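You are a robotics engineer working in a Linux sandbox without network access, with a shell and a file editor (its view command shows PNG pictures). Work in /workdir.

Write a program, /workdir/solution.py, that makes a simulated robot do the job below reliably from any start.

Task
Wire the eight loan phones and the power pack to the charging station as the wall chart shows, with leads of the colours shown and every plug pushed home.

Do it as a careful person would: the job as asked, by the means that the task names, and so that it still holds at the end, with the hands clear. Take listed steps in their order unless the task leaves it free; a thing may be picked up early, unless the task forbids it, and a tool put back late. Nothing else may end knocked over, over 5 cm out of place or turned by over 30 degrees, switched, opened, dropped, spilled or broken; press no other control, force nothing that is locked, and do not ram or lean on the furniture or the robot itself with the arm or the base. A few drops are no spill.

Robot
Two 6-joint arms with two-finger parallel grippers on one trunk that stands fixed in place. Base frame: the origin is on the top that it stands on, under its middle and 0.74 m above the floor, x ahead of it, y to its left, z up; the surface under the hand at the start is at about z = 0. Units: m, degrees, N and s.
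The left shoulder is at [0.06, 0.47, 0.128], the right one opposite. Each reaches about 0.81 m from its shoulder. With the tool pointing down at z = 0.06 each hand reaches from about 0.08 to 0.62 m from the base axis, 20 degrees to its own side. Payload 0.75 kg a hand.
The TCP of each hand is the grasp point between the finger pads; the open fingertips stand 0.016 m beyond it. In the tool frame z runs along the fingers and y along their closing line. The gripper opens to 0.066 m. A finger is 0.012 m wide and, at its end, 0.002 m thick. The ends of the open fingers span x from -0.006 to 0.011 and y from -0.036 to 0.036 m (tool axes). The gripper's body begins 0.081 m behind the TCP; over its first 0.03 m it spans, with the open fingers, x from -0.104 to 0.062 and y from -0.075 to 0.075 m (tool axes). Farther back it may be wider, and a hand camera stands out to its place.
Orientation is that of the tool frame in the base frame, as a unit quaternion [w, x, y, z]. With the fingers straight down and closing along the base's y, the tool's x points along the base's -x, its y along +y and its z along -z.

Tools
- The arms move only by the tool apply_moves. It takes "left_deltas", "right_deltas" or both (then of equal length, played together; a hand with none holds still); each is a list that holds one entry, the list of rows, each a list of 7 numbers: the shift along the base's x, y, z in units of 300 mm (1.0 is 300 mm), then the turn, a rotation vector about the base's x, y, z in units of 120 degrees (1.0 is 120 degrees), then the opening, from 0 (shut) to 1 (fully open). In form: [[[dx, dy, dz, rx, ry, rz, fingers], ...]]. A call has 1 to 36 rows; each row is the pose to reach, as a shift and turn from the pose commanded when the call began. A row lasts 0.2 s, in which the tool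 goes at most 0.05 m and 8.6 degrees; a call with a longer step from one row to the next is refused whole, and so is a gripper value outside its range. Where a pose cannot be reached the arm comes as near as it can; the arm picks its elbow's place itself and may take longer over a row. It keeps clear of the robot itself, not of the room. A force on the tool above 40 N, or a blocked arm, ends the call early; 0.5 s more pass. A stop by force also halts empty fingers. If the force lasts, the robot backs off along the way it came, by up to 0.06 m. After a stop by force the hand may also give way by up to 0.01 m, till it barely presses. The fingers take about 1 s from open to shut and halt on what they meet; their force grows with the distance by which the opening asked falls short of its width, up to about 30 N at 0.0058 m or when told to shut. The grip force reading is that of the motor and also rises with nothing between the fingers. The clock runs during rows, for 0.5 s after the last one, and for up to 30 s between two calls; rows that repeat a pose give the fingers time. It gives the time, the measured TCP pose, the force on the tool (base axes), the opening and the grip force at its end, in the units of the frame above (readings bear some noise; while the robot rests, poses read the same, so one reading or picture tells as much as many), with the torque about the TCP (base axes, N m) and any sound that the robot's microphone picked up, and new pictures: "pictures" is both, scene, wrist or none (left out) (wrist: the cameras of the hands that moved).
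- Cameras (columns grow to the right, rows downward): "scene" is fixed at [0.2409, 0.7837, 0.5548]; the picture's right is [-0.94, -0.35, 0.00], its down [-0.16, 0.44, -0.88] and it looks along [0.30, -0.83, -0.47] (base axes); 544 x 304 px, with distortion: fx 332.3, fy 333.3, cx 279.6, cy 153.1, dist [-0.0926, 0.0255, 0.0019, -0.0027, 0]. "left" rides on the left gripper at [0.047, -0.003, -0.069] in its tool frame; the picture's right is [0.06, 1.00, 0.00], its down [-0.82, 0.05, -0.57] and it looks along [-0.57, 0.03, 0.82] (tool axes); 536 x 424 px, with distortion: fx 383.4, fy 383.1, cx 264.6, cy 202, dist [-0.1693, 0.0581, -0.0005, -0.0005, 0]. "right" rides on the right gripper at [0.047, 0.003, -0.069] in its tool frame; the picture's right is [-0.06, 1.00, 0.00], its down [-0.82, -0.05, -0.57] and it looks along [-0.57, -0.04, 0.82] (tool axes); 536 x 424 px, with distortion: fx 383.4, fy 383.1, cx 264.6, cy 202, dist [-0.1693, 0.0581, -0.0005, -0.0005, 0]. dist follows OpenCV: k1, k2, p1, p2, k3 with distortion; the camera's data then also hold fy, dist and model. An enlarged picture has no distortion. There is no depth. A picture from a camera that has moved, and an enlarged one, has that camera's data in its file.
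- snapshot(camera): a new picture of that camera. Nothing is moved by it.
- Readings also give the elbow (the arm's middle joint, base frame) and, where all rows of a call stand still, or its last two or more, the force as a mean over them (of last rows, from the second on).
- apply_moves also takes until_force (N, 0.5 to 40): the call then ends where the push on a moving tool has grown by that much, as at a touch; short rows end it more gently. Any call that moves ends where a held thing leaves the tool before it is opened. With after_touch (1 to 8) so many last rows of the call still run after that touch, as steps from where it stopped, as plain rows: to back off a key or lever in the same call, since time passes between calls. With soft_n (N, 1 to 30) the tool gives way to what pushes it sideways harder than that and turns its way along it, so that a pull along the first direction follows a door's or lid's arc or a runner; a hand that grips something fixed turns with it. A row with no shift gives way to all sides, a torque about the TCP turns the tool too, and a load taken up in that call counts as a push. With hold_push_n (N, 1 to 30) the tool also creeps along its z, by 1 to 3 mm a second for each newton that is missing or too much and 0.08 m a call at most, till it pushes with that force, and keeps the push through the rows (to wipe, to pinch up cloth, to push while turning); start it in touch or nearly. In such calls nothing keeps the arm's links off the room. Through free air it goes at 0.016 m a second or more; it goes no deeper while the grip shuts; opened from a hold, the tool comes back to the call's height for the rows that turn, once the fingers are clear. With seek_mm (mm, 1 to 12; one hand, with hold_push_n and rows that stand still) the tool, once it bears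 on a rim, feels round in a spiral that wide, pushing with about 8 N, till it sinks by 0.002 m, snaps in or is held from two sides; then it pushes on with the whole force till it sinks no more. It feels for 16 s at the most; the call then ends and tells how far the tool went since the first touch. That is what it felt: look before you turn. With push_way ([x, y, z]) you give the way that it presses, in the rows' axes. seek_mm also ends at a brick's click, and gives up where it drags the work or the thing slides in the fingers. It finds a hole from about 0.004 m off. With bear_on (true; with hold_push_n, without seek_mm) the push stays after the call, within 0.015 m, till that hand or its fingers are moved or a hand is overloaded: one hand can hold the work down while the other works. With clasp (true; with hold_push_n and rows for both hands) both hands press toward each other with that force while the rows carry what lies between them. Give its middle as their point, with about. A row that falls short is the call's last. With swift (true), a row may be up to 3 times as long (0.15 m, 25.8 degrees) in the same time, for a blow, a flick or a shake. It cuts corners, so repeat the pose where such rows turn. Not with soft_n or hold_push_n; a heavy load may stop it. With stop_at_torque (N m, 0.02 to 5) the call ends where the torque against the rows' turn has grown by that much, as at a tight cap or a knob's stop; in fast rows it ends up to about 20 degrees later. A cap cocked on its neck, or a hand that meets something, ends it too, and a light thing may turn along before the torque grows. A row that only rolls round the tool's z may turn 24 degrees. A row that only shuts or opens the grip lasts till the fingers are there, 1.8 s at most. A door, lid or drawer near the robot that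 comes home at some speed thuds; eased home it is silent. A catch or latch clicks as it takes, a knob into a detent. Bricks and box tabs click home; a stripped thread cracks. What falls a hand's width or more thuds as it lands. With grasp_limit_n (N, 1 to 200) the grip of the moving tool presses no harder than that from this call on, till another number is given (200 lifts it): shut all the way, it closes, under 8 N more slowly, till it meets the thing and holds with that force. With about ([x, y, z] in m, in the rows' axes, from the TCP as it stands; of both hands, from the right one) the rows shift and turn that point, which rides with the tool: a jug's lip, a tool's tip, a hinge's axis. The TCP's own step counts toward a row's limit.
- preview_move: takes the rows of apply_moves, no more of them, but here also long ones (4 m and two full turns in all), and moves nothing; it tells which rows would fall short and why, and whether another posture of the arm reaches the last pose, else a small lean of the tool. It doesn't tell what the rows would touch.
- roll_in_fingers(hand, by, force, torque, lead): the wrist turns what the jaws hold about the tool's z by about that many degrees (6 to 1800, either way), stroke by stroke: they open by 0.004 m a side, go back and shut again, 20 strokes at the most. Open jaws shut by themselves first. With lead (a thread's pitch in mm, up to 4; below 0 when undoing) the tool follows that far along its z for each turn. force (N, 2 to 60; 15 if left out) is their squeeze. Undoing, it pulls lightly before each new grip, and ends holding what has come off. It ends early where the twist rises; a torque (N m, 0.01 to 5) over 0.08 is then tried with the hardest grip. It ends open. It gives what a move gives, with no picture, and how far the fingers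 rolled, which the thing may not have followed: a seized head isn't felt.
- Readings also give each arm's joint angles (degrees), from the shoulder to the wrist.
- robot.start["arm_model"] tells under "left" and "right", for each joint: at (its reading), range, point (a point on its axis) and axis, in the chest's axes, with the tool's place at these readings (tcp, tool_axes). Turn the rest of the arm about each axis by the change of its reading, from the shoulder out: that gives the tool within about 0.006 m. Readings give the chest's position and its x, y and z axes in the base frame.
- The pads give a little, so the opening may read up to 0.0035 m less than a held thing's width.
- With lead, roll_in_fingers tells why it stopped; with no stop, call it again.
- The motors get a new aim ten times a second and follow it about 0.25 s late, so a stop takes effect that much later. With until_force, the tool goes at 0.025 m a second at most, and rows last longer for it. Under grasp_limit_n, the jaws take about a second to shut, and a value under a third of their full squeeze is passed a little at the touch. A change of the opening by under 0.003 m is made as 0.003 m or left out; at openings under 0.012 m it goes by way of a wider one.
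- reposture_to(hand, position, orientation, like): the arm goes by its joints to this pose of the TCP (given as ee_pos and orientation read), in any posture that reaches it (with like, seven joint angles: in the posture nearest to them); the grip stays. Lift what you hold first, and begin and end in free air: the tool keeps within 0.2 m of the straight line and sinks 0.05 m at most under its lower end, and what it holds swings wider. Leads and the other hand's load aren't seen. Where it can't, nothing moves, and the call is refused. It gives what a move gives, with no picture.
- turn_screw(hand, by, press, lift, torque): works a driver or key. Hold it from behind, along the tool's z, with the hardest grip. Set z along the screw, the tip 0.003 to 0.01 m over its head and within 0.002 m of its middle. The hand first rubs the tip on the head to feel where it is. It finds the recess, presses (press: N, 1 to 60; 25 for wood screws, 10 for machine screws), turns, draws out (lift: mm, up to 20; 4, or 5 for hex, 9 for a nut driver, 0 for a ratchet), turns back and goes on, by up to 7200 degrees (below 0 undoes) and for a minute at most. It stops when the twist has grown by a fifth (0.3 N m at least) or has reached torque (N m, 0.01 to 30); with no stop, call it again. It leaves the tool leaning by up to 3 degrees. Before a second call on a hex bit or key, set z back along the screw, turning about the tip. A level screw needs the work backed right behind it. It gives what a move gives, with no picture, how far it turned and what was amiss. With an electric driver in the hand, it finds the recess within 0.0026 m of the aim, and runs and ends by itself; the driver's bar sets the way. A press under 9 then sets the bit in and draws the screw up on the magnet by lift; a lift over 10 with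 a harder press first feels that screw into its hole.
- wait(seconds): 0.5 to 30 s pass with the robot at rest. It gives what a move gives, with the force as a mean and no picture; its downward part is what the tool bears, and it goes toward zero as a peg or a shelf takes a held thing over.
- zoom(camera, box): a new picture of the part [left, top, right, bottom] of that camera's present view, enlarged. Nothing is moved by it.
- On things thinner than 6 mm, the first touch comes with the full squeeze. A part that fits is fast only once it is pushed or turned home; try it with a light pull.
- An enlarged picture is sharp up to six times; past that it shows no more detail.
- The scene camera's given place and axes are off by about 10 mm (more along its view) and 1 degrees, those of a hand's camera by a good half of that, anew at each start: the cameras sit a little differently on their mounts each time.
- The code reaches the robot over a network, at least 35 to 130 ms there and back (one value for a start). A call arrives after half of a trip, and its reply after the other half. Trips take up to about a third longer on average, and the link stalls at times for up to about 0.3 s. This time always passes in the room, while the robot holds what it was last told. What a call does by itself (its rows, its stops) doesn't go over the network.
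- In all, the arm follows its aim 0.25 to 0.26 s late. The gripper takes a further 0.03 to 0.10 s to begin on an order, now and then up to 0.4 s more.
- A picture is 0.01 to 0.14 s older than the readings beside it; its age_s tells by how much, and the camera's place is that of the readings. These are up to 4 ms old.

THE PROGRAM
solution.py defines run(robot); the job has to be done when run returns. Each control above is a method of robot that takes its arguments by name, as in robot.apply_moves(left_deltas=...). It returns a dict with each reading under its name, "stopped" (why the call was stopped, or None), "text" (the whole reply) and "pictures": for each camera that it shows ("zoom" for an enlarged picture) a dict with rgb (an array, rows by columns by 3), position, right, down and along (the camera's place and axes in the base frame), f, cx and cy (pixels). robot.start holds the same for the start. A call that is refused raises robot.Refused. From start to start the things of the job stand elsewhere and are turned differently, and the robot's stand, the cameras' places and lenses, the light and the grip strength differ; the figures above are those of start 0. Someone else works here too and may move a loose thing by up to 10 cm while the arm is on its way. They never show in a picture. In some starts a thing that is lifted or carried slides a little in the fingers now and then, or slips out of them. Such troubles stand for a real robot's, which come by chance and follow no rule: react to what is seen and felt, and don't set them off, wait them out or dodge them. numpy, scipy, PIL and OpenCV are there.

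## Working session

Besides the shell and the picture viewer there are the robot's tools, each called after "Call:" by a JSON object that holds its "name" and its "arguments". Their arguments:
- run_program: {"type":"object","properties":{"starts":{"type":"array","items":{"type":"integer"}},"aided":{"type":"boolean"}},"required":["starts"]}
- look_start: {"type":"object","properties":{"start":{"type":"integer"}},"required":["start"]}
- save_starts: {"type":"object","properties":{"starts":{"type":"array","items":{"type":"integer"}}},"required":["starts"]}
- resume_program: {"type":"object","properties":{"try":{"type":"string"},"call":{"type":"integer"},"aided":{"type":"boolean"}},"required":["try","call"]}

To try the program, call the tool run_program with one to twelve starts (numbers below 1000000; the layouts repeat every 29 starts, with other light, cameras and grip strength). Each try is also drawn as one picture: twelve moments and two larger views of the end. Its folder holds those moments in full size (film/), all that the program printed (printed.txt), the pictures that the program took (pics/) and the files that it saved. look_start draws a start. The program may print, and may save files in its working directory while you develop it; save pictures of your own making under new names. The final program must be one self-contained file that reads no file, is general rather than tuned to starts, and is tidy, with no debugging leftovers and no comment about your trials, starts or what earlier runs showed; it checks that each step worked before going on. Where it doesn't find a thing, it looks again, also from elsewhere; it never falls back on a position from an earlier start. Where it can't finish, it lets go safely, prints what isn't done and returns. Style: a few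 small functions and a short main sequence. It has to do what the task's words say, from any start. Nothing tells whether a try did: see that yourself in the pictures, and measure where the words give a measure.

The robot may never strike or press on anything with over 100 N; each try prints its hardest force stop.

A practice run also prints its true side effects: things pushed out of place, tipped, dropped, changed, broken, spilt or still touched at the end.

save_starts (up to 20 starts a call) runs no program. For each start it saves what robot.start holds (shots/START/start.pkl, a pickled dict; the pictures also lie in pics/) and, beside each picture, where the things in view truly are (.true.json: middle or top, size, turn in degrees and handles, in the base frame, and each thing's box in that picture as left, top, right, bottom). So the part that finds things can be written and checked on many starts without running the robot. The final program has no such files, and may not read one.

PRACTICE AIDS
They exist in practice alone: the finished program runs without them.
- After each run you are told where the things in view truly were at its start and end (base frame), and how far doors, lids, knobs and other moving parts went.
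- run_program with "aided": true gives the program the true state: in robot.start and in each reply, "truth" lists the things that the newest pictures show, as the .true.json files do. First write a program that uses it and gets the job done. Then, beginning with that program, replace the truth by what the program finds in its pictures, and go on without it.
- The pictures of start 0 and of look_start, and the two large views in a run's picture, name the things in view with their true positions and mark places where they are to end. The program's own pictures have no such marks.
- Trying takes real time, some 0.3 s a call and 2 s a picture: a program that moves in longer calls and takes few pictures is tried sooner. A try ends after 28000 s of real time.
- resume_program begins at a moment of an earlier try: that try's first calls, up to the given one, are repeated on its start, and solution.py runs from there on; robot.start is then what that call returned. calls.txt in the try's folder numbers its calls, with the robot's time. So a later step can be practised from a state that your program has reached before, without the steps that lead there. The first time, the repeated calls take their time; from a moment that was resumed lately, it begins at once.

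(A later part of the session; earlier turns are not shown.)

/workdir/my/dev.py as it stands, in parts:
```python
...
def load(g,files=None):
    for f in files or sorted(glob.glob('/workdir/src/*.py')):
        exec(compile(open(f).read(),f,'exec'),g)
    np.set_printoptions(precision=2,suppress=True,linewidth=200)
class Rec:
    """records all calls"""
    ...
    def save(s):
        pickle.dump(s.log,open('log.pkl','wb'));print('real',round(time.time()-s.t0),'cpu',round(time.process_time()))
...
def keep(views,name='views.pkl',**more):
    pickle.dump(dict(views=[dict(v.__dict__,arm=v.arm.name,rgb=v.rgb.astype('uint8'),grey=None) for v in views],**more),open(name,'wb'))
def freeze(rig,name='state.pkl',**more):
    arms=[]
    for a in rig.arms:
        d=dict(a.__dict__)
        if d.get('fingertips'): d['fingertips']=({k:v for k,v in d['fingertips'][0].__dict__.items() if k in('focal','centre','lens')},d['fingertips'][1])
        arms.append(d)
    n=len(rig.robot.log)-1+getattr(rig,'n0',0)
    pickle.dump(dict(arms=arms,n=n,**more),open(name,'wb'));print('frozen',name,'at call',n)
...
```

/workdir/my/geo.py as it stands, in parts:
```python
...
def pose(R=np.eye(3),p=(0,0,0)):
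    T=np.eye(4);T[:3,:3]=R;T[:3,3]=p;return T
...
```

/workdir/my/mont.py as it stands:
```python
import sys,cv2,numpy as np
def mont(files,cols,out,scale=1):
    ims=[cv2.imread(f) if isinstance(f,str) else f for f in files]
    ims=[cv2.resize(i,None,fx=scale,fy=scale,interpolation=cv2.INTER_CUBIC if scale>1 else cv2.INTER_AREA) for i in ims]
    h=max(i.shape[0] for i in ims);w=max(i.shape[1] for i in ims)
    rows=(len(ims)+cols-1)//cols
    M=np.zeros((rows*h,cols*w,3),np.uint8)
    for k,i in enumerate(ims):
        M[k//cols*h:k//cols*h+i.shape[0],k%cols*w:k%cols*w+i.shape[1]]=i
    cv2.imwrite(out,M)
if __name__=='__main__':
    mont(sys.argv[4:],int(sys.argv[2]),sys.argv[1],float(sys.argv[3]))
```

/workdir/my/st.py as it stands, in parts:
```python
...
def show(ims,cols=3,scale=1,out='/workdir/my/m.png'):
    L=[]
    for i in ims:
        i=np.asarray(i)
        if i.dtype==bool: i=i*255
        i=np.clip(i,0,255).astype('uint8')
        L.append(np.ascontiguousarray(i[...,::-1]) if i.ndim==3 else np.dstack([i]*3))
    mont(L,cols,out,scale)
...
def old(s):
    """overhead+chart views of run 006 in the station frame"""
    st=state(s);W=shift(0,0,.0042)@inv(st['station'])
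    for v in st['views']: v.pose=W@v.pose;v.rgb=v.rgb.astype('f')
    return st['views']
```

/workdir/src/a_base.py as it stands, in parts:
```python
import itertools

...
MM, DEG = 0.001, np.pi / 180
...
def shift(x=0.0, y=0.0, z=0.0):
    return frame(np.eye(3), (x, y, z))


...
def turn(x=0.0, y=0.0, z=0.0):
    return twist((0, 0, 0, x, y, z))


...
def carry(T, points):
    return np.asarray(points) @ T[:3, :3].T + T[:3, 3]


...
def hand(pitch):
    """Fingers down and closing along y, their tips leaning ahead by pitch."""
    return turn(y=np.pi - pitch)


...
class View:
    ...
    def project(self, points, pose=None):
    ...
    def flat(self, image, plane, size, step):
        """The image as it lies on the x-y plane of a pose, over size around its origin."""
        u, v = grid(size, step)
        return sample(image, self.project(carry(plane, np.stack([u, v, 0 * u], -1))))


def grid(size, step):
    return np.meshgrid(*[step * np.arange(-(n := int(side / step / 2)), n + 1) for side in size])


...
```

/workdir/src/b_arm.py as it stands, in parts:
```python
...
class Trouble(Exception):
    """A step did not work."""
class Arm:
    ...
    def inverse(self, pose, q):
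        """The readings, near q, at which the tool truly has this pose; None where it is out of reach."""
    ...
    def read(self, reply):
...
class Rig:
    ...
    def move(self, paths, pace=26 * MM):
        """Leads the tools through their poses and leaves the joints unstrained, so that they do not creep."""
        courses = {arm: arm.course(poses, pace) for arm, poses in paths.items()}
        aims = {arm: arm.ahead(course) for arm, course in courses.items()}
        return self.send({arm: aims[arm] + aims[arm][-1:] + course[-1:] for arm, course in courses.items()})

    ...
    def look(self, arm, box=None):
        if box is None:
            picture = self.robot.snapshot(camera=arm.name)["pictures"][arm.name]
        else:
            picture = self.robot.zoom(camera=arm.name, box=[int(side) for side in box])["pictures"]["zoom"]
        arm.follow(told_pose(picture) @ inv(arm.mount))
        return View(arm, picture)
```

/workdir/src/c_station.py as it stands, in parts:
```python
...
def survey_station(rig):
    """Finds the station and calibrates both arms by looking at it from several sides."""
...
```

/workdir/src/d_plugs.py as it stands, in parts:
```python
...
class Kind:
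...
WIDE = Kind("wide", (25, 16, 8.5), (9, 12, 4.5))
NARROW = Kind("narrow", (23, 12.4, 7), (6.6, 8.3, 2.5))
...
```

View /workdir/my/m.png

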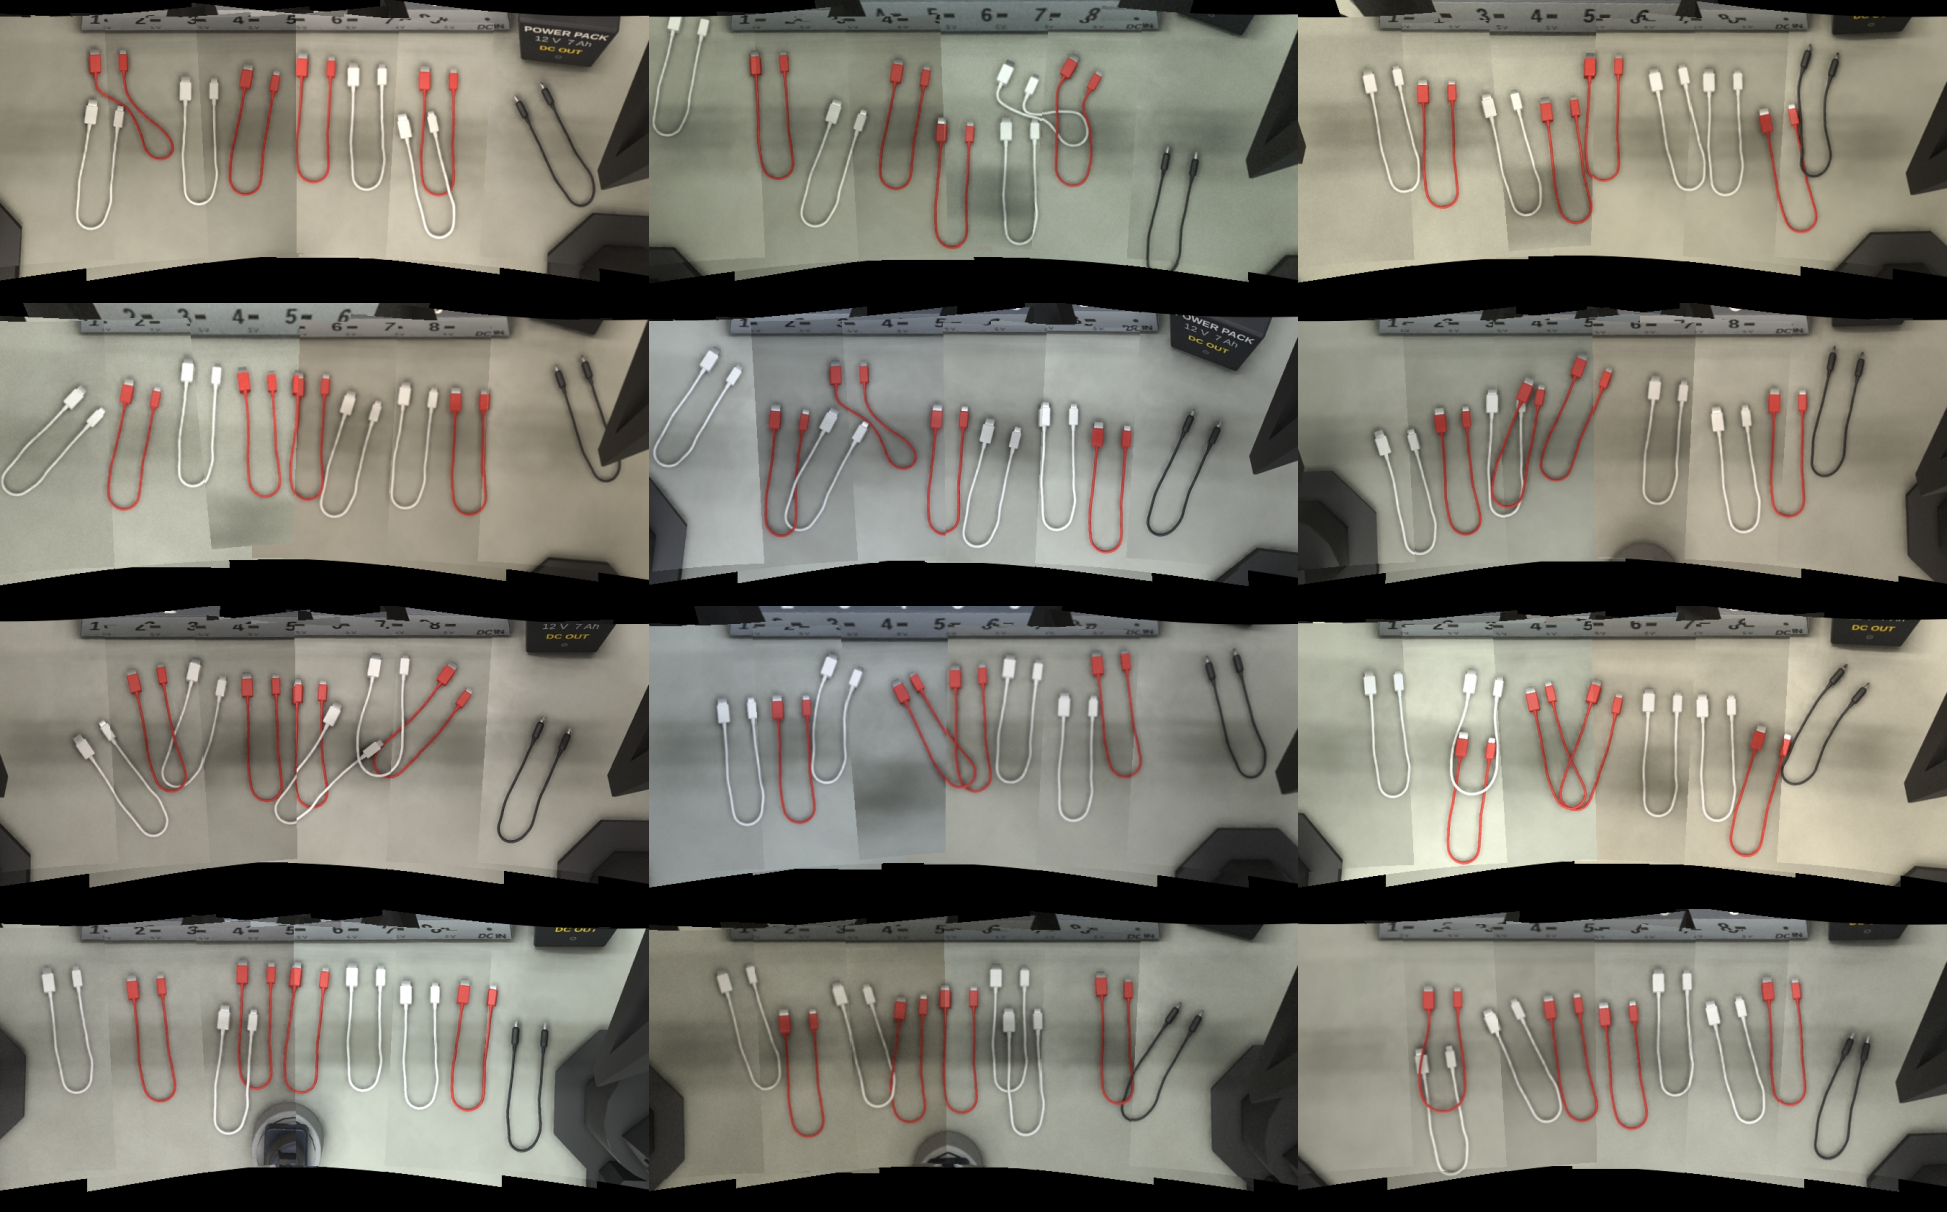

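```bash
cd /workdir && cat > my/t1.py <<'E'
from st import *
ims=[]
for s in (1,3,4,5,6,7,8,16,20,22,26,0):
    vs=old(s)[2:]
    for v in vs[2:4]:
        pl=shift(-.17,v.pose[1,3],.006)@LYING
        im=v.flat(v.rgb,pl,(.18,.3),.001)
        bg=cv2.medianBlur(im.astype('uint8'),51).astype('f')
        r=im/bg
        w=ndimage.binary_erosion(r[...,2]>1.15,iterations=3);rd=ndimage.binary_erosion(r[...,0]/r[...,1]>1.5,iterations=3)
        print(s,v.arm,np.median(bg,(0,1)),'white',np.percentile(r[w],[10,90],axis=0).ravel(),'red',np.median(r[rd],0) if rd.any() else 0)
    v=vs[1]
    ims.append(v.flat(v.rgb,shift(-.10,-.36,.005)@LYING,(.18,.22),.0005))
show(ims,6,.9)
E
cd my && python t1.py
```

```text
1 left [153. 148. 130.] white [1.48 1.48 1.56 1.6  1.66 1.76] red [1.32 0.53 0.52]
1 right [186. 177. 158.] white [1.25 1.31 1.46 1.62 1.72 1.82] red [1.26 0.54 0.54]
3 left [138. 141. 123.] white [1.44 1.44 1.52 1.57 1.56 1.66] red [1.3  0.55 0.55]
3 right [150. 157. 141.] white [1.44 1.44 1.52 1.55 1.54 1.62] red [1.28 0.55 0.56]
4 left [186. 181. 158.] white [1.31 1.31 1.39 1.51 1.51 1.6 ] red [1.33 0.6  0.6 ]
4 right [165. 159. 137.] white [1.42 1.43 1.55 1.49 1.5  1.63] red [1.24 0.51 0.5 ]
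5 left [178. 178. 163.] white [1.37 1.37 1.49 1.45 1.43 1.56] red [1.28 0.54 0.54]
5 right [153. 144. 127.] white [1.05 1.23 1.23 1.6  1.61 1.71] red [1.3  0.53 0.53]
6 left [131. 134. 133.] white [1.51 1.53 1.59 1.59 1.65 1.72] red [1.27 0.54 0.55]
6 right [171. 176. 170.] white [1.46 1.45 1.5  1.57 1.56 1.63] red [1.26 0.48 0.48]
7 left [141. 141. 129.] white [1.22 1.29 1.36 1.6  1.61 1.7 ] red [1.29 0.52 0.52]
7 right [171. 163. 144.] white [1.07 1.22 1.23 1.55 1.55 1.64] red [1.29 0.53 0.53]
8 left [144. 139. 127.] white [1.14 1.22 1.22 1.59 1.59 1.67] red [1.26 0.53 0.54]
8 right [156. 151. 140.] white [1.49 1.51 1.59 1.6  1.62 1.72] red [1.28 0.55 0.55]
16 left [149. 155. 155.] white [1.08 1.24 1.25 1.58 1.56 1.62] red [1.32 0.6  0.62]
16 right [145. 146. 138.] white [1.42 1.4  1.47 1.56 1.56 1.64] red [1.29 0.52 0.52]
20 left [214. 216. 196.] white [1.05 1.16 1.21 1.23 1.2  1.33] red [1.26 0.55 0.55]
20 right [186. 178. 156.] white [1.28 1.31 1.46 1.44 1.46 1.6 ] red [1.26 0.52 0.51]
22 left [161. 159. 149.] white [1.52 1.53 1.61 1.62 1.61 1.69] red [1.27 0.54 0.54]
22 right [181. 188. 176.] white [1.35 1.29 1.37 1.46 1.41 1.5 ] red [1.3  0.55 0.55]
26 left [134. 131. 115.] white [1.45 1.43 1.5  1.5  1.49 1.57] red [1.26 0.56 0.56]
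26 right [142. 145. 134.] white [1.06 1.19 1.19 1.56 1.55 1.63] red [1.27 0.54 0.54]
0 left [161. 159. 146.] white [1.31 1.34 1.41 1.61 1.64 1.73] red [1.28 0.55 0.56]
0 right [166. 166. 153.] white [1.04 1.2  1.21 1.58 1.57 1.66] red [1.28 0.55 0.55]/workdir/my/t1.py:9: RuntimeWarning: invalid value encountered in divide
  r=im/bg
/workdir/my/t1.py:10: RuntimeWarning: invalid value encountered in divide
  w=ndimage.binary_erosion(r[...,2]>1.15,iterations=3);rd=ndimage.binary_erosion(r[...,0]/r[...,1]>1.5,iterations=3)
```

View /workdir/my/m.png

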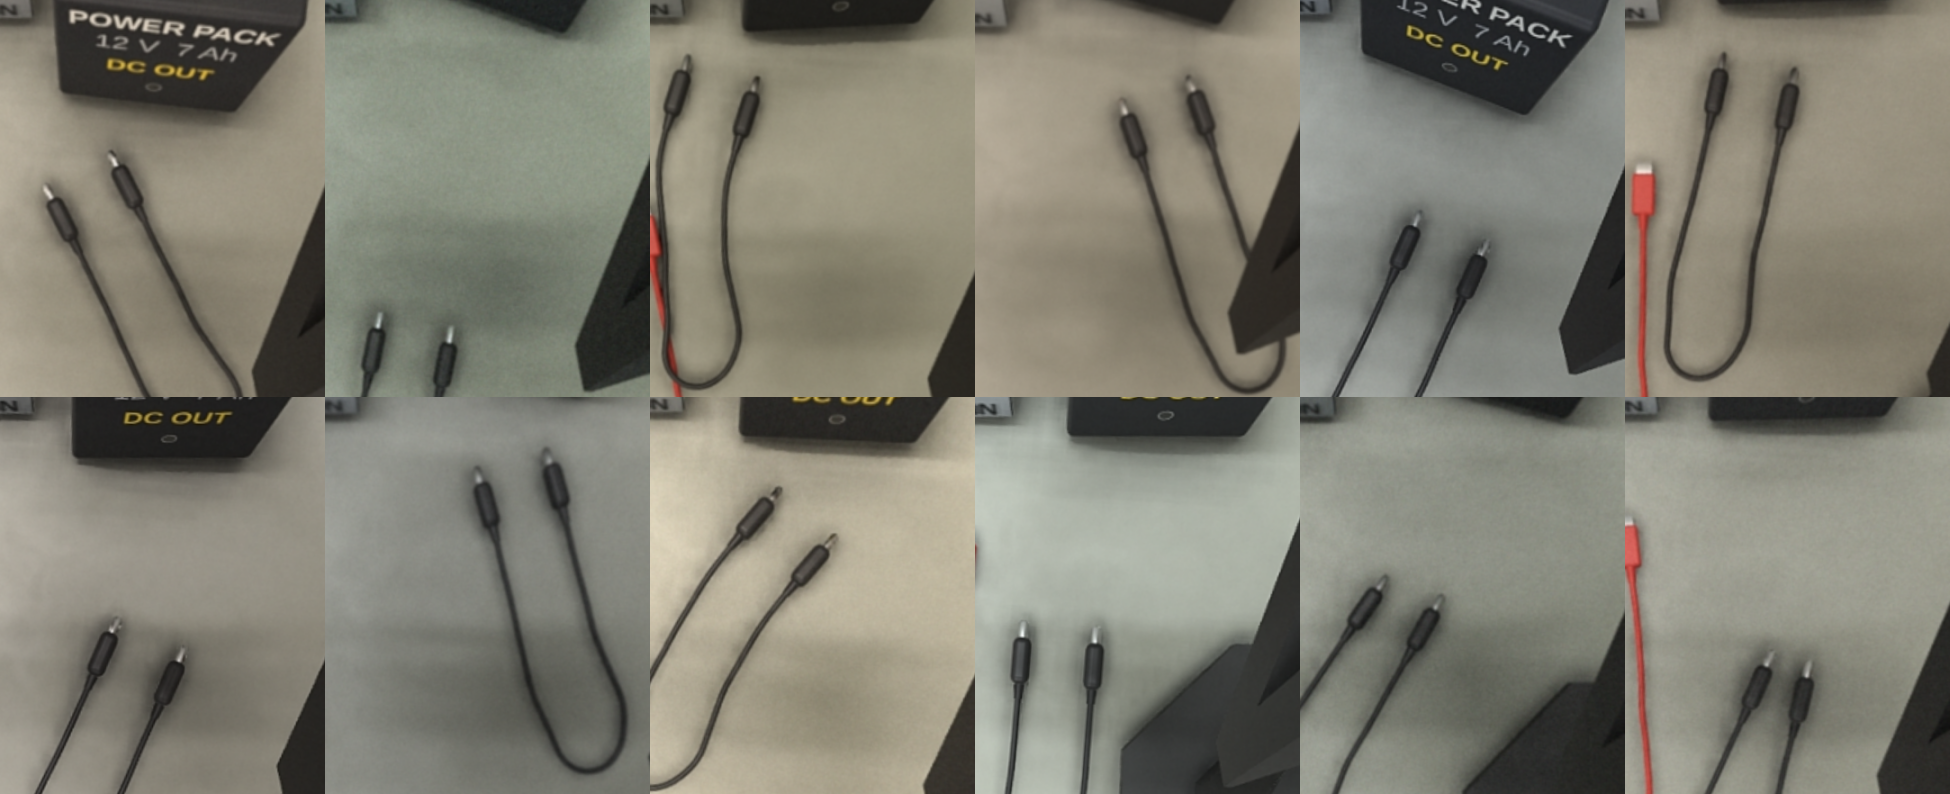

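```bash
cd /workdir && cat > src/e_table.py <<'E'


# ---------------------------------------------------------------- leads on the table

KINDS = {"red": (WIDE, NARROW), "white": (WIDE, NARROW), "black": (BARREL,)}
STATION_BOX = np.array(list(itertools.product((0, 0.2), (-0.29, 0.306), (0, 0.076))))


class TableMap:
    """A view from above, laid flat on the table with one cell to the millimetre, and what is lead in it."""

    def __init__(self, view):
        eye = view.pose[:3, 3]
        drop = lambda points: eye + (points - eye) * ((eye[2] - 6 * MM) / (eye - points)[..., 2:])
        self.view, self.corner = view, drop(carry(view.pose, (0, 0, 0.1))) - (0.2, 0.2, 0)
        plane = shift(*self.corner + (0.2, 0.2, 0))
        rgb = view.flat(view.rgb, plane, (0.4, 0.4), MM)
        table = np.percentile(rgb, 75, axis=(0, 1))
        bulky = ndimage.distance_transform_edt(rgb[..., 0] < 0.55 * table[0]) > 11
        hidden = (ndimage.distance_transform_edt(~bulky) < 15).astype("B")
        cv2.fillConvexPoly(hidden, cv2.convexHull(np.int32(self.cell(drop(STATION_BOX)))), 1)
        self.seen = hidden == 0
        rgb[~self.seen] = table
        table = cv2.medianBlur(rgb.astype("B"), 51) + np.float32(1)
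        r, g, b = np.moveaxis(rgb / table, -1, 0)
        shares = {"red": (r - g) / 0.7, "white": (b - 1) / np.clip(255 / table[..., 2] - 1, 0.1, 0.5), "black": (0.9 - np.maximum(r, 1.3 * r - 0.3 * g)) / 0.55}
        self.shares = {colour: np.clip(2 * share - 0.5, 0, 1) * self.seen for colour, share in shares.items()}

    def cell(self, points):
        return (points - self.corner)[..., :2] / MM

    def plugs(self, colour):
        """The plugs of this colour: kind, pose and how fully each one shows."""
        votes, (u, v), trials = 2 * self.shares[colour] - 1, grid((70, 70), 1), []
        for kind, yaw in itertools.product(KINDS[colour], np.arange(-180, 180, 7.5) * DEG):
            x, y = u * np.cos(yaw) + v * np.sin(yaw), v * np.cos(yaw) - u * np.sin(yaw)
            length, width, _ = kind.body / MM
            inside = lambda x, length, width: np.clip(length / 2 - abs(x) + 0.5, 0, 1) * np.clip(width / 2 - abs(y) + 0.5, 0, 1)
            shape = inside(x, length, width) + inside(x + length / 2 + 10, 20, 4)
            trials.append((cv2.filter2D(votes, -1, shape), kind, yaw, shape.sum()))
        scores = np.array([trial[0] for trial in trials])
        best, found = scores.max(0), []
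        while best.max() > 140:
            row, col = np.unravel_index(best.argmax(), best.shape)
            _, kind, yaw, full = trials[scores[:, row, col].argmax()]
            x, y, _ = self.corner + (col * MM, row * MM, 0)
            found.append((kind, shift(x, y, kind.body[2] / 2) @ turn(z=yaw) @ shift(*-kind.middle), best[row, col] / full))
            cv2.ellipse(best, (int(col), int(row)), (24, 11), yaw / DEG, 0, 360, 0, -1)
        return found
E
cat >> src/d_plugs.py <<'E'
E
sed -i 's/^NARROW = .*/&\nBARREL = Kind("barrel", (26, 10.5, 10.5), (10, 5.5, 5.5), 4)/' src/d_plugs.py
cat > my/t1.py <<'E'
from st import *
import time
ims=[]
for s,k in ((1,2),(1,3),(3,3),(3,4),(4,0),(4,1),(6,2),(7,0),(8,3),(16,0),(20,2),(20,1),(22,1),(26,5),(0,2)):
    v=old(s)[2+k];t=time.time()
    m=TableMap(v)
    im=np.ascontiguousarray(np.dstack([m.shares['red']+m.shares['white'],m.shares['white']+.3*~m.seen,m.shares['white']+m.shares['black']]).clip(0,1)*200).astype('uint8')
    for c in KINDS:
        for kind,T,sc in m.plugs(c):
            l,w,_=kind.body
            P=m.cell(carry(T,np.array([[0,w/2,0],[.009,0,0],[0,-w/2,0],[-l,-w/2,0],[-l,w/2,0]])))
            cv2.polylines(im,[np.int32(P*16)],True,(0,255,0) if kind is WIDE else (255,255,0),1,cv2.LINE_AA,4)
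            cv2.putText(im,'%.2f'%sc,tuple(np.int32(P[1]+(3,3))),0,.4,(0,255,255))
    print(time.time()-t);ims.append(im)
show(ims,5,1)
E
cd my && python t1.py | tail -2
```

```text
3.019049882888794
3.4656667709350586
```

View /workdir/my/m.png

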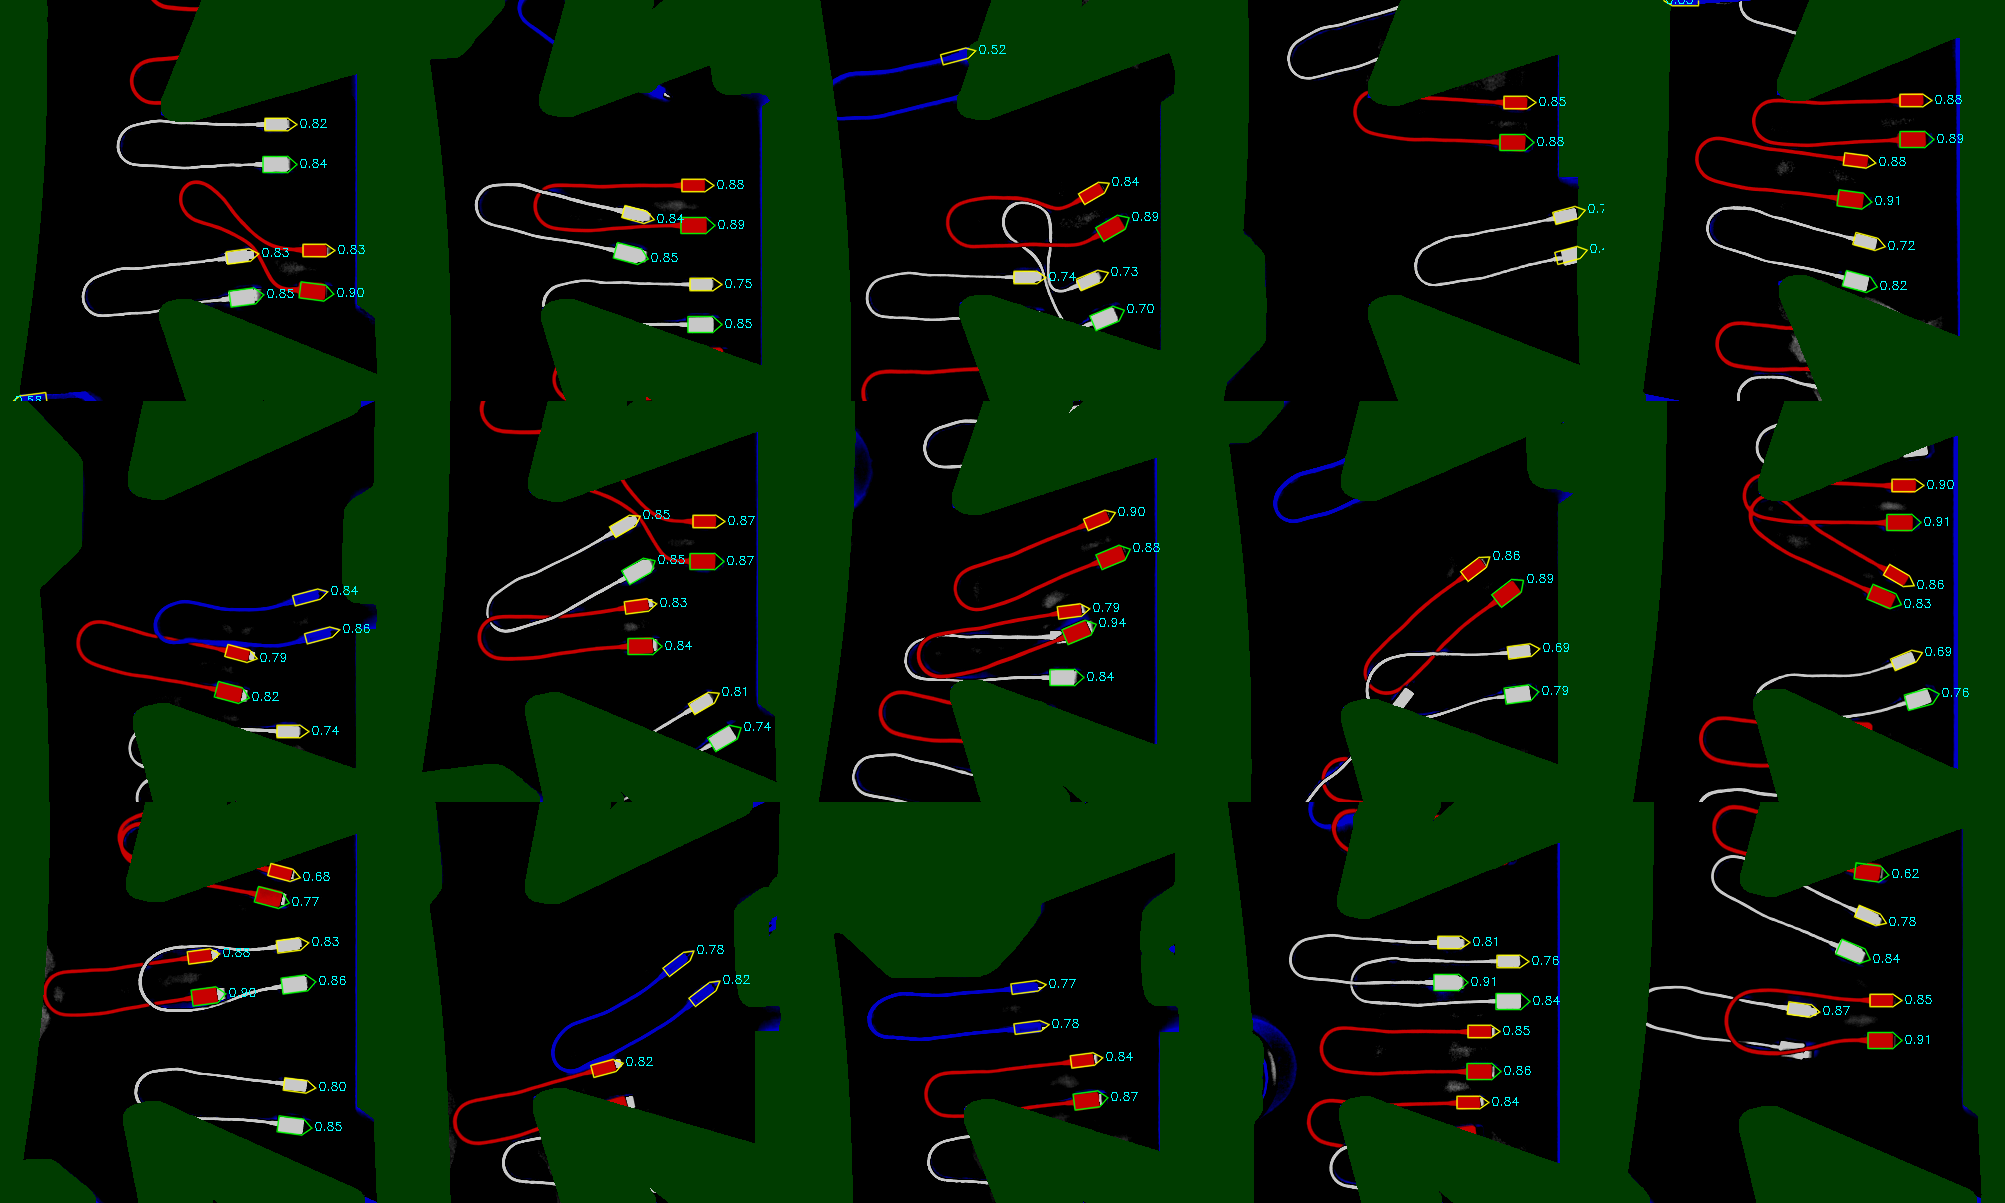

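```bash
cd /workdir && python - <<'E'
s=open('src/e_table.py').read()
i=s.index('    def plugs(self, colour):')
s=s[:i]+'''    def plugs(self, colour):
        """The plugs of this colour: kind, pose and how fully each one shows."""
        own = self.shares[colour]
        votes = np.pad(own + np.minimum(sum(self.shares.values()), 1) - 1, 35, constant_values=-1)
        rows, cols = 2 * np.array(np.nonzero(cv2.blur(own, (13, 13))[::2, ::2] > 0.5))
        trials = list(itertools.product(KINDS[colour], np.arange(-180, 180, 6) * DEG))
        shapes = np.array([footprint(*trial) for trial in trials])
        scores = np.tensordot(np.lib.stride_tricks.sliding_window_view(votes, (71, 71))[rows, cols], shapes, ((1, 2), (1, 2)))
        found = []
        while scores.max(initial=0) > 140:
            at, best = np.unravel_index(scores.argmax(), scores.shape)
            (kind, yaw), (x, y, _) = trials[best], self.corner + (cols[at] * MM, rows[at] * MM, 0)
            found.append((kind, shift(x, y, kind.body[2] / 2) @ turn(z=yaw) @ shift(*-kind.middle), scores[at, best] / shapes[best].sum()))
            way = (cols - cols[at] + 1j * (rows - rows[at])) * np.exp(-1j * yaw)
            scores[np.hypot(way.real / 28, way.imag / 11) < 1] = 0
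        return found


@functools.cache
def footprint(kind, yaw):
    """A plug's body and the start of its cable from above."""
    (u, v), (length, width, _) = grid((70, 70), 1), kind.body / MM
    x, y = u * np.cos(yaw) + v * np.sin(yaw), v * np.cos(yaw) - u * np.sin(yaw)
    inside = lambda x, length, width: np.clip(length / 2 - abs(x), 0, 1) * np.clip(width / 2 - abs(y), 0, 1)
    return np.float32(inside(x, length, width) + inside(x + length / 2 + 9, 20, 4.5))
'''
open('src/e_table.py','w').write(s)
s=open('src/a_base.py').read().replace('import itertools','import functools\nimport itertools')
open('src/a_base.py','w').write(s)
E
cat > src/f_handling.py <<'E'


# ---------------------------------------------------------------- handling plugs

def overhead(arm, x, y, distance=0.28):
    """A tool pose at which the camera looks at a place on the table from as nearly above as the arm can."""
    for lean in range(0, 60, 5):
        tool = shift(x, y) @ hand((lean - 35) * DEG) @ shift(*-carry(arm.camera, (0, 0, distance)))
        q = arm.inverse(tool, arm.q)
        if q is not None and q[2] > 35 * DEG:
            return tool
    raise Trouble(f"out of the {arm.name} camera's sight")


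def hold(kind, pitch):
    """The tool's pose, in a plug's frame, that holds the plug with the fingertips just off the table."""
    return shift(3 * MM - kind.body[0], 0, 0.7 * MM - kind.body[2] / 2) @ hand(pitch) @ shift(*-FINGERTIP * (1, 0, 1))


def close_up(rig, arm, points, margin=8 * MM):
    """An enlarged picture that shows the points."""
    lens, camera = arm.fingertips[0], arm.tool @ arm.camera
    pixels = lens.project(np.array(points)[:, None] + margin * np.r_[np.eye(3), -np.eye(3)], camera).reshape(-1, 2)
    size = np.array([536, 424])
    half = size * min((np.ptp(pixels, axis=0) / size).max(), 1) / 2
    middle = np.clip((pixels.min(0) + pixels.max(0)) / 2, half, size - half)
    return rig.look(arm, np.r_[middle - half, middle + half])
E
cat > solution.py <<'E'
import sys;sys.path.insert(0,'/workdir/my')
from dev import *;load(globals())

def run(robot):
    robot=Rec(robot);views=[]
    try:
        rig=Rig(robot);survey_station(rig);L,R=rig.arms
        for x,y,z,yaw,p in ((-110,-370,70,0,25),(-50,-330,50,-20,25),(-50,-410,60,20,30),(-40,-370,150,0,10)):
            rig.move({R:[shift(x*MM,y*MM,z*MM)@turn(z=yaw*DEG)@hand(p*DEG)]});views.append(rig.look(R))
            if x==-50: views.append(rig.look(R,(130,20,400,233)))
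        rig.move({a:[shift(-.08,y,.19)@hand(45*DEG)] for a,y in zip(rig.arms,(.15,-.12))});views+=[rig.look(a) for a in rig.arms]
        found=[]
        for ys in ((.07,-.34),(.2,-.2),(.34,-.06)):
            rig.move({a:[overhead(a,-.15,y)] for a,y in zip(rig.arms,ys)})
            for a in rig.arms:
                views.append(rig.look(a));m=TableMap(views[-1])
                found+=[(c,k.name,T,s) for c in KINDS for k,T,s in m.plugs(c)]
        freeze(rig,found=found)
    except Exception: traceback.print_exc(file=sys.stdout)
    robot.save();keep(views)
E
cd my && python t1.py | tail -2
```

```text
0.05961489677429199
0.053238630294799805
```

Call:
{"name": "run_program", "arguments": {"starts": [4,5,6,21]}}

```text
start 4: the program ran to its end; ended at 53 s after 52 calls; force stops 0; side effects: none; picture: runs/018_start4/film.png
truly, at the start (base frame, m): white lead middle [0.297, 0.228, 0.002]; wide plug middle [0.384, 0.265, 0.004], turned -79.0 degrees; narrow plug middle [0.391, 0.225, 0.004], turned -79.0 degrees; red lead middle [0.276, 0.169, 0.002]; wide plug middle [0.369, 0.191, 0.004], turned -90.0 degrees; narrow plug middle [0.369, 0.151, 0.004], turned -90.0 degrees; white lead middle [0.262, 0.059, 0.002]; wide plug middle [0.348, 0.1, 0.004], turned -77.0 degrees; narrow plug middle [0.357, 0.06, 0.004], turned -77.0 degrees; red lead middle [0.252, -0.012, 0.002]; wide plug middle [0.342, 0.019, 0.004], turned -83.0 degrees; narrow plug middle [0.346, -0.021, 0.004], turned -83.0 degrees; red lead middle [0.309, -0.059, 0.002]; wide plug middle [0.403, -0.043, 0.004], turned -93.0 degrees; narrow plug middle [0.401, -0.083, 0.004], turned -93.0 degrees; white lead middle [0.291, -0.171, 0.002]
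truly, at the end (base frame, m): white lead middle [0.297, 0.228, 0.002]; wide plug middle [0.384, 0.265, 0.004], turned -79.0 degrees; narrow plug middle [0.391, 0.225, 0.004], turned -79.0 degrees; red lead middle [0.276, 0.169, 0.002]; wide plug middle [0.369, 0.191, 0.004], turned -90.0 degrees; narrow plug middle [0.369, 0.151, 0.004], turned -90.0 degrees; white lead middle [0.262, 0.059, 0.002]; wide plug middle [0.348, 0.1, 0.004], turned -77.0 degrees; narrow plug middle [0.357, 0.06, 0.004], turned -77.0 degrees; red lead middle [0.252, -0.012, 0.002]; wide plug middle [0.342, 0.019, 0.004], turned -83.0 degrees; narrow plug middle [0.346, -0.021, 0.004], turned -83.0 degrees; red lead middle [0.309, -0.059, 0.002]; wide plug middle [0.403, -0.043, 0.004], turned -93.0 degrees; narrow plug middle [0.401, -0.083, 0.004], turned -93.0 degrees; white lead middle [0.291, -0.171, 0.002]
frozen state.pkl at call 52
real 84 cpu 8

start 5: the program ran to its end; ended at 56 s after 52 calls; force stops 0; side effects: none; picture: runs/018_start5/film.png
truly, at the start (base frame, m): white lead middle [0.24, 0.293, 0.002]; wide plug middle [0.326, 0.251, 0.004], turned -129.0 degrees; narrow plug middle [0.3, 0.22, 0.004], turned -129.0 degrees; red lead middle [0.244, 0.167, 0.002]; wide plug middle [0.339, 0.177, 0.004], turned -97.0 degrees; narrow plug middle [0.334, 0.137, 0.004], turned -97.0 degrees; white lead middle [0.283, 0.076, 0.002]; wide plug middle [0.376, 0.096, 0.004], turned -90.0 degrees; narrow plug middle [0.376, 0.056, 0.004], turned -90.0 degrees; red lead middle [0.28, -0.017, 0.002]; wide plug middle [0.371, 0.017, 0.004], turned -78.0 degrees; narrow plug middle [0.373, -0.022, 0.004], turned -81.0 degrees; red lead middle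 [0.283, -0.08, 0.003]; wide plug middle [0.374, -0.059, 0.004], turned -87.0 degrees; narrow plug middle [0.377, -0.096, 0.004], turned -90.0 degrees; white lead middle [0.259, -0.132, 0.002]
truly, at the end (base frame, m): white lead middle [0.24, 0.293, 0.002]; wide plug middle [0.326, 0.251, 0.004], turned -129.0 degrees; narrow plug middle [0.3, 0.22, 0.004], turned -129.0 degrees; red lead middle [0.244, 0.167, 0.002]; wide plug middle [0.339, 0.177, 0.004], turned -97.0 degrees; narrow plug middle [0.334, 0.137, 0.004], turned -97.0 degrees; white lead middle [0.283, 0.076, 0.002]; wide plug middle [0.376, 0.096, 0.004], turned -90.0 degrees; narrow plug middle [0.376, 0.056, 0.004], turned -90.0 degrees; red lead middle [0.28, -0.017, 0.002]; wide plug middle [0.371, 0.017, 0.004], turned -78.0 degrees; narrow plug middle [0.373, -0.022, 0.004], turned -81.0 degrees; red lead middle [0.283, -0.08, 0.003]; wide plug middle [0.374, -0.059, 0.004], turned -87.0 degrees; narrow plug middle [0.377, -0.096, 0.004], turned -90.0 degrees; white lead middle [0.259, -0.132, 0.002]
frozen state.pkl at call 52
real 91 cpu 9

start 6: the program ran to its end; ended at 55 s after 52 calls; force stops 0; side effects: none; picture: runs/018_start6/film.png
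truly, at the start (base frame, m): white lead middle [0.24, 0.386, 0.002]; wide plug middle [0.332, 0.364, 0.004], turned -116.0 degrees; narrow plug middle [0.315, 0.328, 0.004], turned -116.0 degrees; red lead middle [0.169, 0.242, 0.003]; wide plug middle [0.262, 0.263, 0.004], turned -87.0 degrees; narrow plug middle [0.262, 0.223, 0.004], turned -94.0 degrees; white lead middle [0.175, 0.199, 0.003]; wide plug middle [0.267, 0.189, 0.005], turned -111.0 degrees; narrow plug middle [0.256, 0.144, 0.004], turned -113.0 degrees; red lead middle [0.265, 0.118, 0.002]; wide plug middle [0.333, 0.187, 0.004], turned -82.0 degrees; narrow plug middle [0.338, 0.147, 0.004], turned -82.0 degrees; red lead middle [0.197, 0.016, 0.002]; wide plug middle [0.289, 0.04, 0.004], turned -88.0 degrees; narrow plug middle [0.29, 0.0, 0.004], turned -88.0 degrees; white lead middle [0.181, -0.043, 0.002]
truly, at the end (base frame, m): white lead middle [0.24, 0.386, 0.002]; wide plug middle [0.332, 0.364, 0.004], turned -116.0 degrees; narrow plug middle [0.315, 0.328, 0.004], turned -116.0 degrees; red lead middle [0.169, 0.242, 0.003]; wide plug middle [0.262, 0.263, 0.004], turned -87.0 degrees; narrow plug middle [0.262, 0.223, 0.004], turned -94.0 degrees; white lead middle [0.175, 0.199, 0.003]; wide plug middle [0.267, 0.189, 0.005], turned -111.0 degrees; narrow plug middle [0.256, 0.144, 0.004], turned -113.0 degrees; red lead middle [0.265, 0.118, 0.002]; wide plug middle [0.333, 0.187, 0.004], turned -82.0 degrees; narrow plug middle [0.338, 0.147, 0.004], turned -82.0 degrees; red lead middle [0.197, 0.016, 0.002]; wide plug middle [0.289, 0.04, 0.004], turned -88.0 degrees; narrow plug middle [0.29, 0.0, 0.004], turned -88.0 degrees; white lead middle [0.181, -0.043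, 0.002]
frozen state.pkl at call 52
real 86 cpu 9

start 21: the program ran to its end; ended at 54 s after 52 calls; force stops 0; side effects: none; picture: runs/018_start21/film.png
truly, at the start (base frame, m): white lead middle [0.25, 0.247, 0.002]; wide plug middle [0.338, 0.282, 0.004], turned -81.0 degrees; narrow plug middle [0.344, 0.242, 0.004], turned -81.0 degrees; red lead middle [0.275, 0.145, 0.002]; wide plug middle [0.368, 0.168, 0.004], turned -88.0 degrees; narrow plug middle [0.369, 0.128, 0.004], turned -88.0 degrees; white lead middle [0.283, 0.075, 0.002]; wide plug middle [0.376, 0.096, 0.004], turned -90.0 degrees; narrow plug middle [0.376, 0.056, 0.004], turned -90.0 degrees; red lead middle [0.236, 0.004, 0.002]; wide plug middle [0.329, 0.025, 0.004], turned -90.0 degrees; narrow plug middle [0.328, -0.015, 0.004], turned -90.0 degrees; red lead middle [0.256, -0.077, 0.002]; wide plug middle [0.348, -0.052, 0.004], turned -87.0 degrees; narrow plug middle [0.35, -0.092, 0.004], turned -87.0 degrees; white lead middle [0.262, -0.149, 0.002]
truly, at the end (base frame, m): white lead middle [0.25, 0.247, 0.002]; wide plug middle [0.338, 0.282, 0.004], turned -81.0 degrees; narrow plug middle [0.344, 0.242, 0.004], turned -81.0 degrees; red lead middle [0.275, 0.145, 0.002]; wide plug middle [0.368, 0.168, 0.004], turned -88.0 degrees; narrow plug middle [0.369, 0.128, 0.004], turned -88.0 degrees; white lead middle [0.283, 0.075, 0.002]; wide plug middle [0.376, 0.096, 0.004], turned -90.0 degrees; narrow plug middle [0.376, 0.056, 0.004], turned -90.0 degrees; red lead middle [0.236, 0.004, 0.002]; wide plug middle [0.329, 0.025, 0.004], turned -90.0 degrees; narrow plug middle [0.328, -0.015, 0.004], turned -90.0 degrees; red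 lead middle [0.256, -0.077, 0.002]; wide plug middle [0.348, -0.052, 0.004], turned -87.0 degrees; narrow plug middle [0.35, -0.092, 0.004], turned -87.0 degrees; white lead middle [0.262, -0.149, 0.002]
frozen state.pkl at call 52
real 87 cpu 9
```

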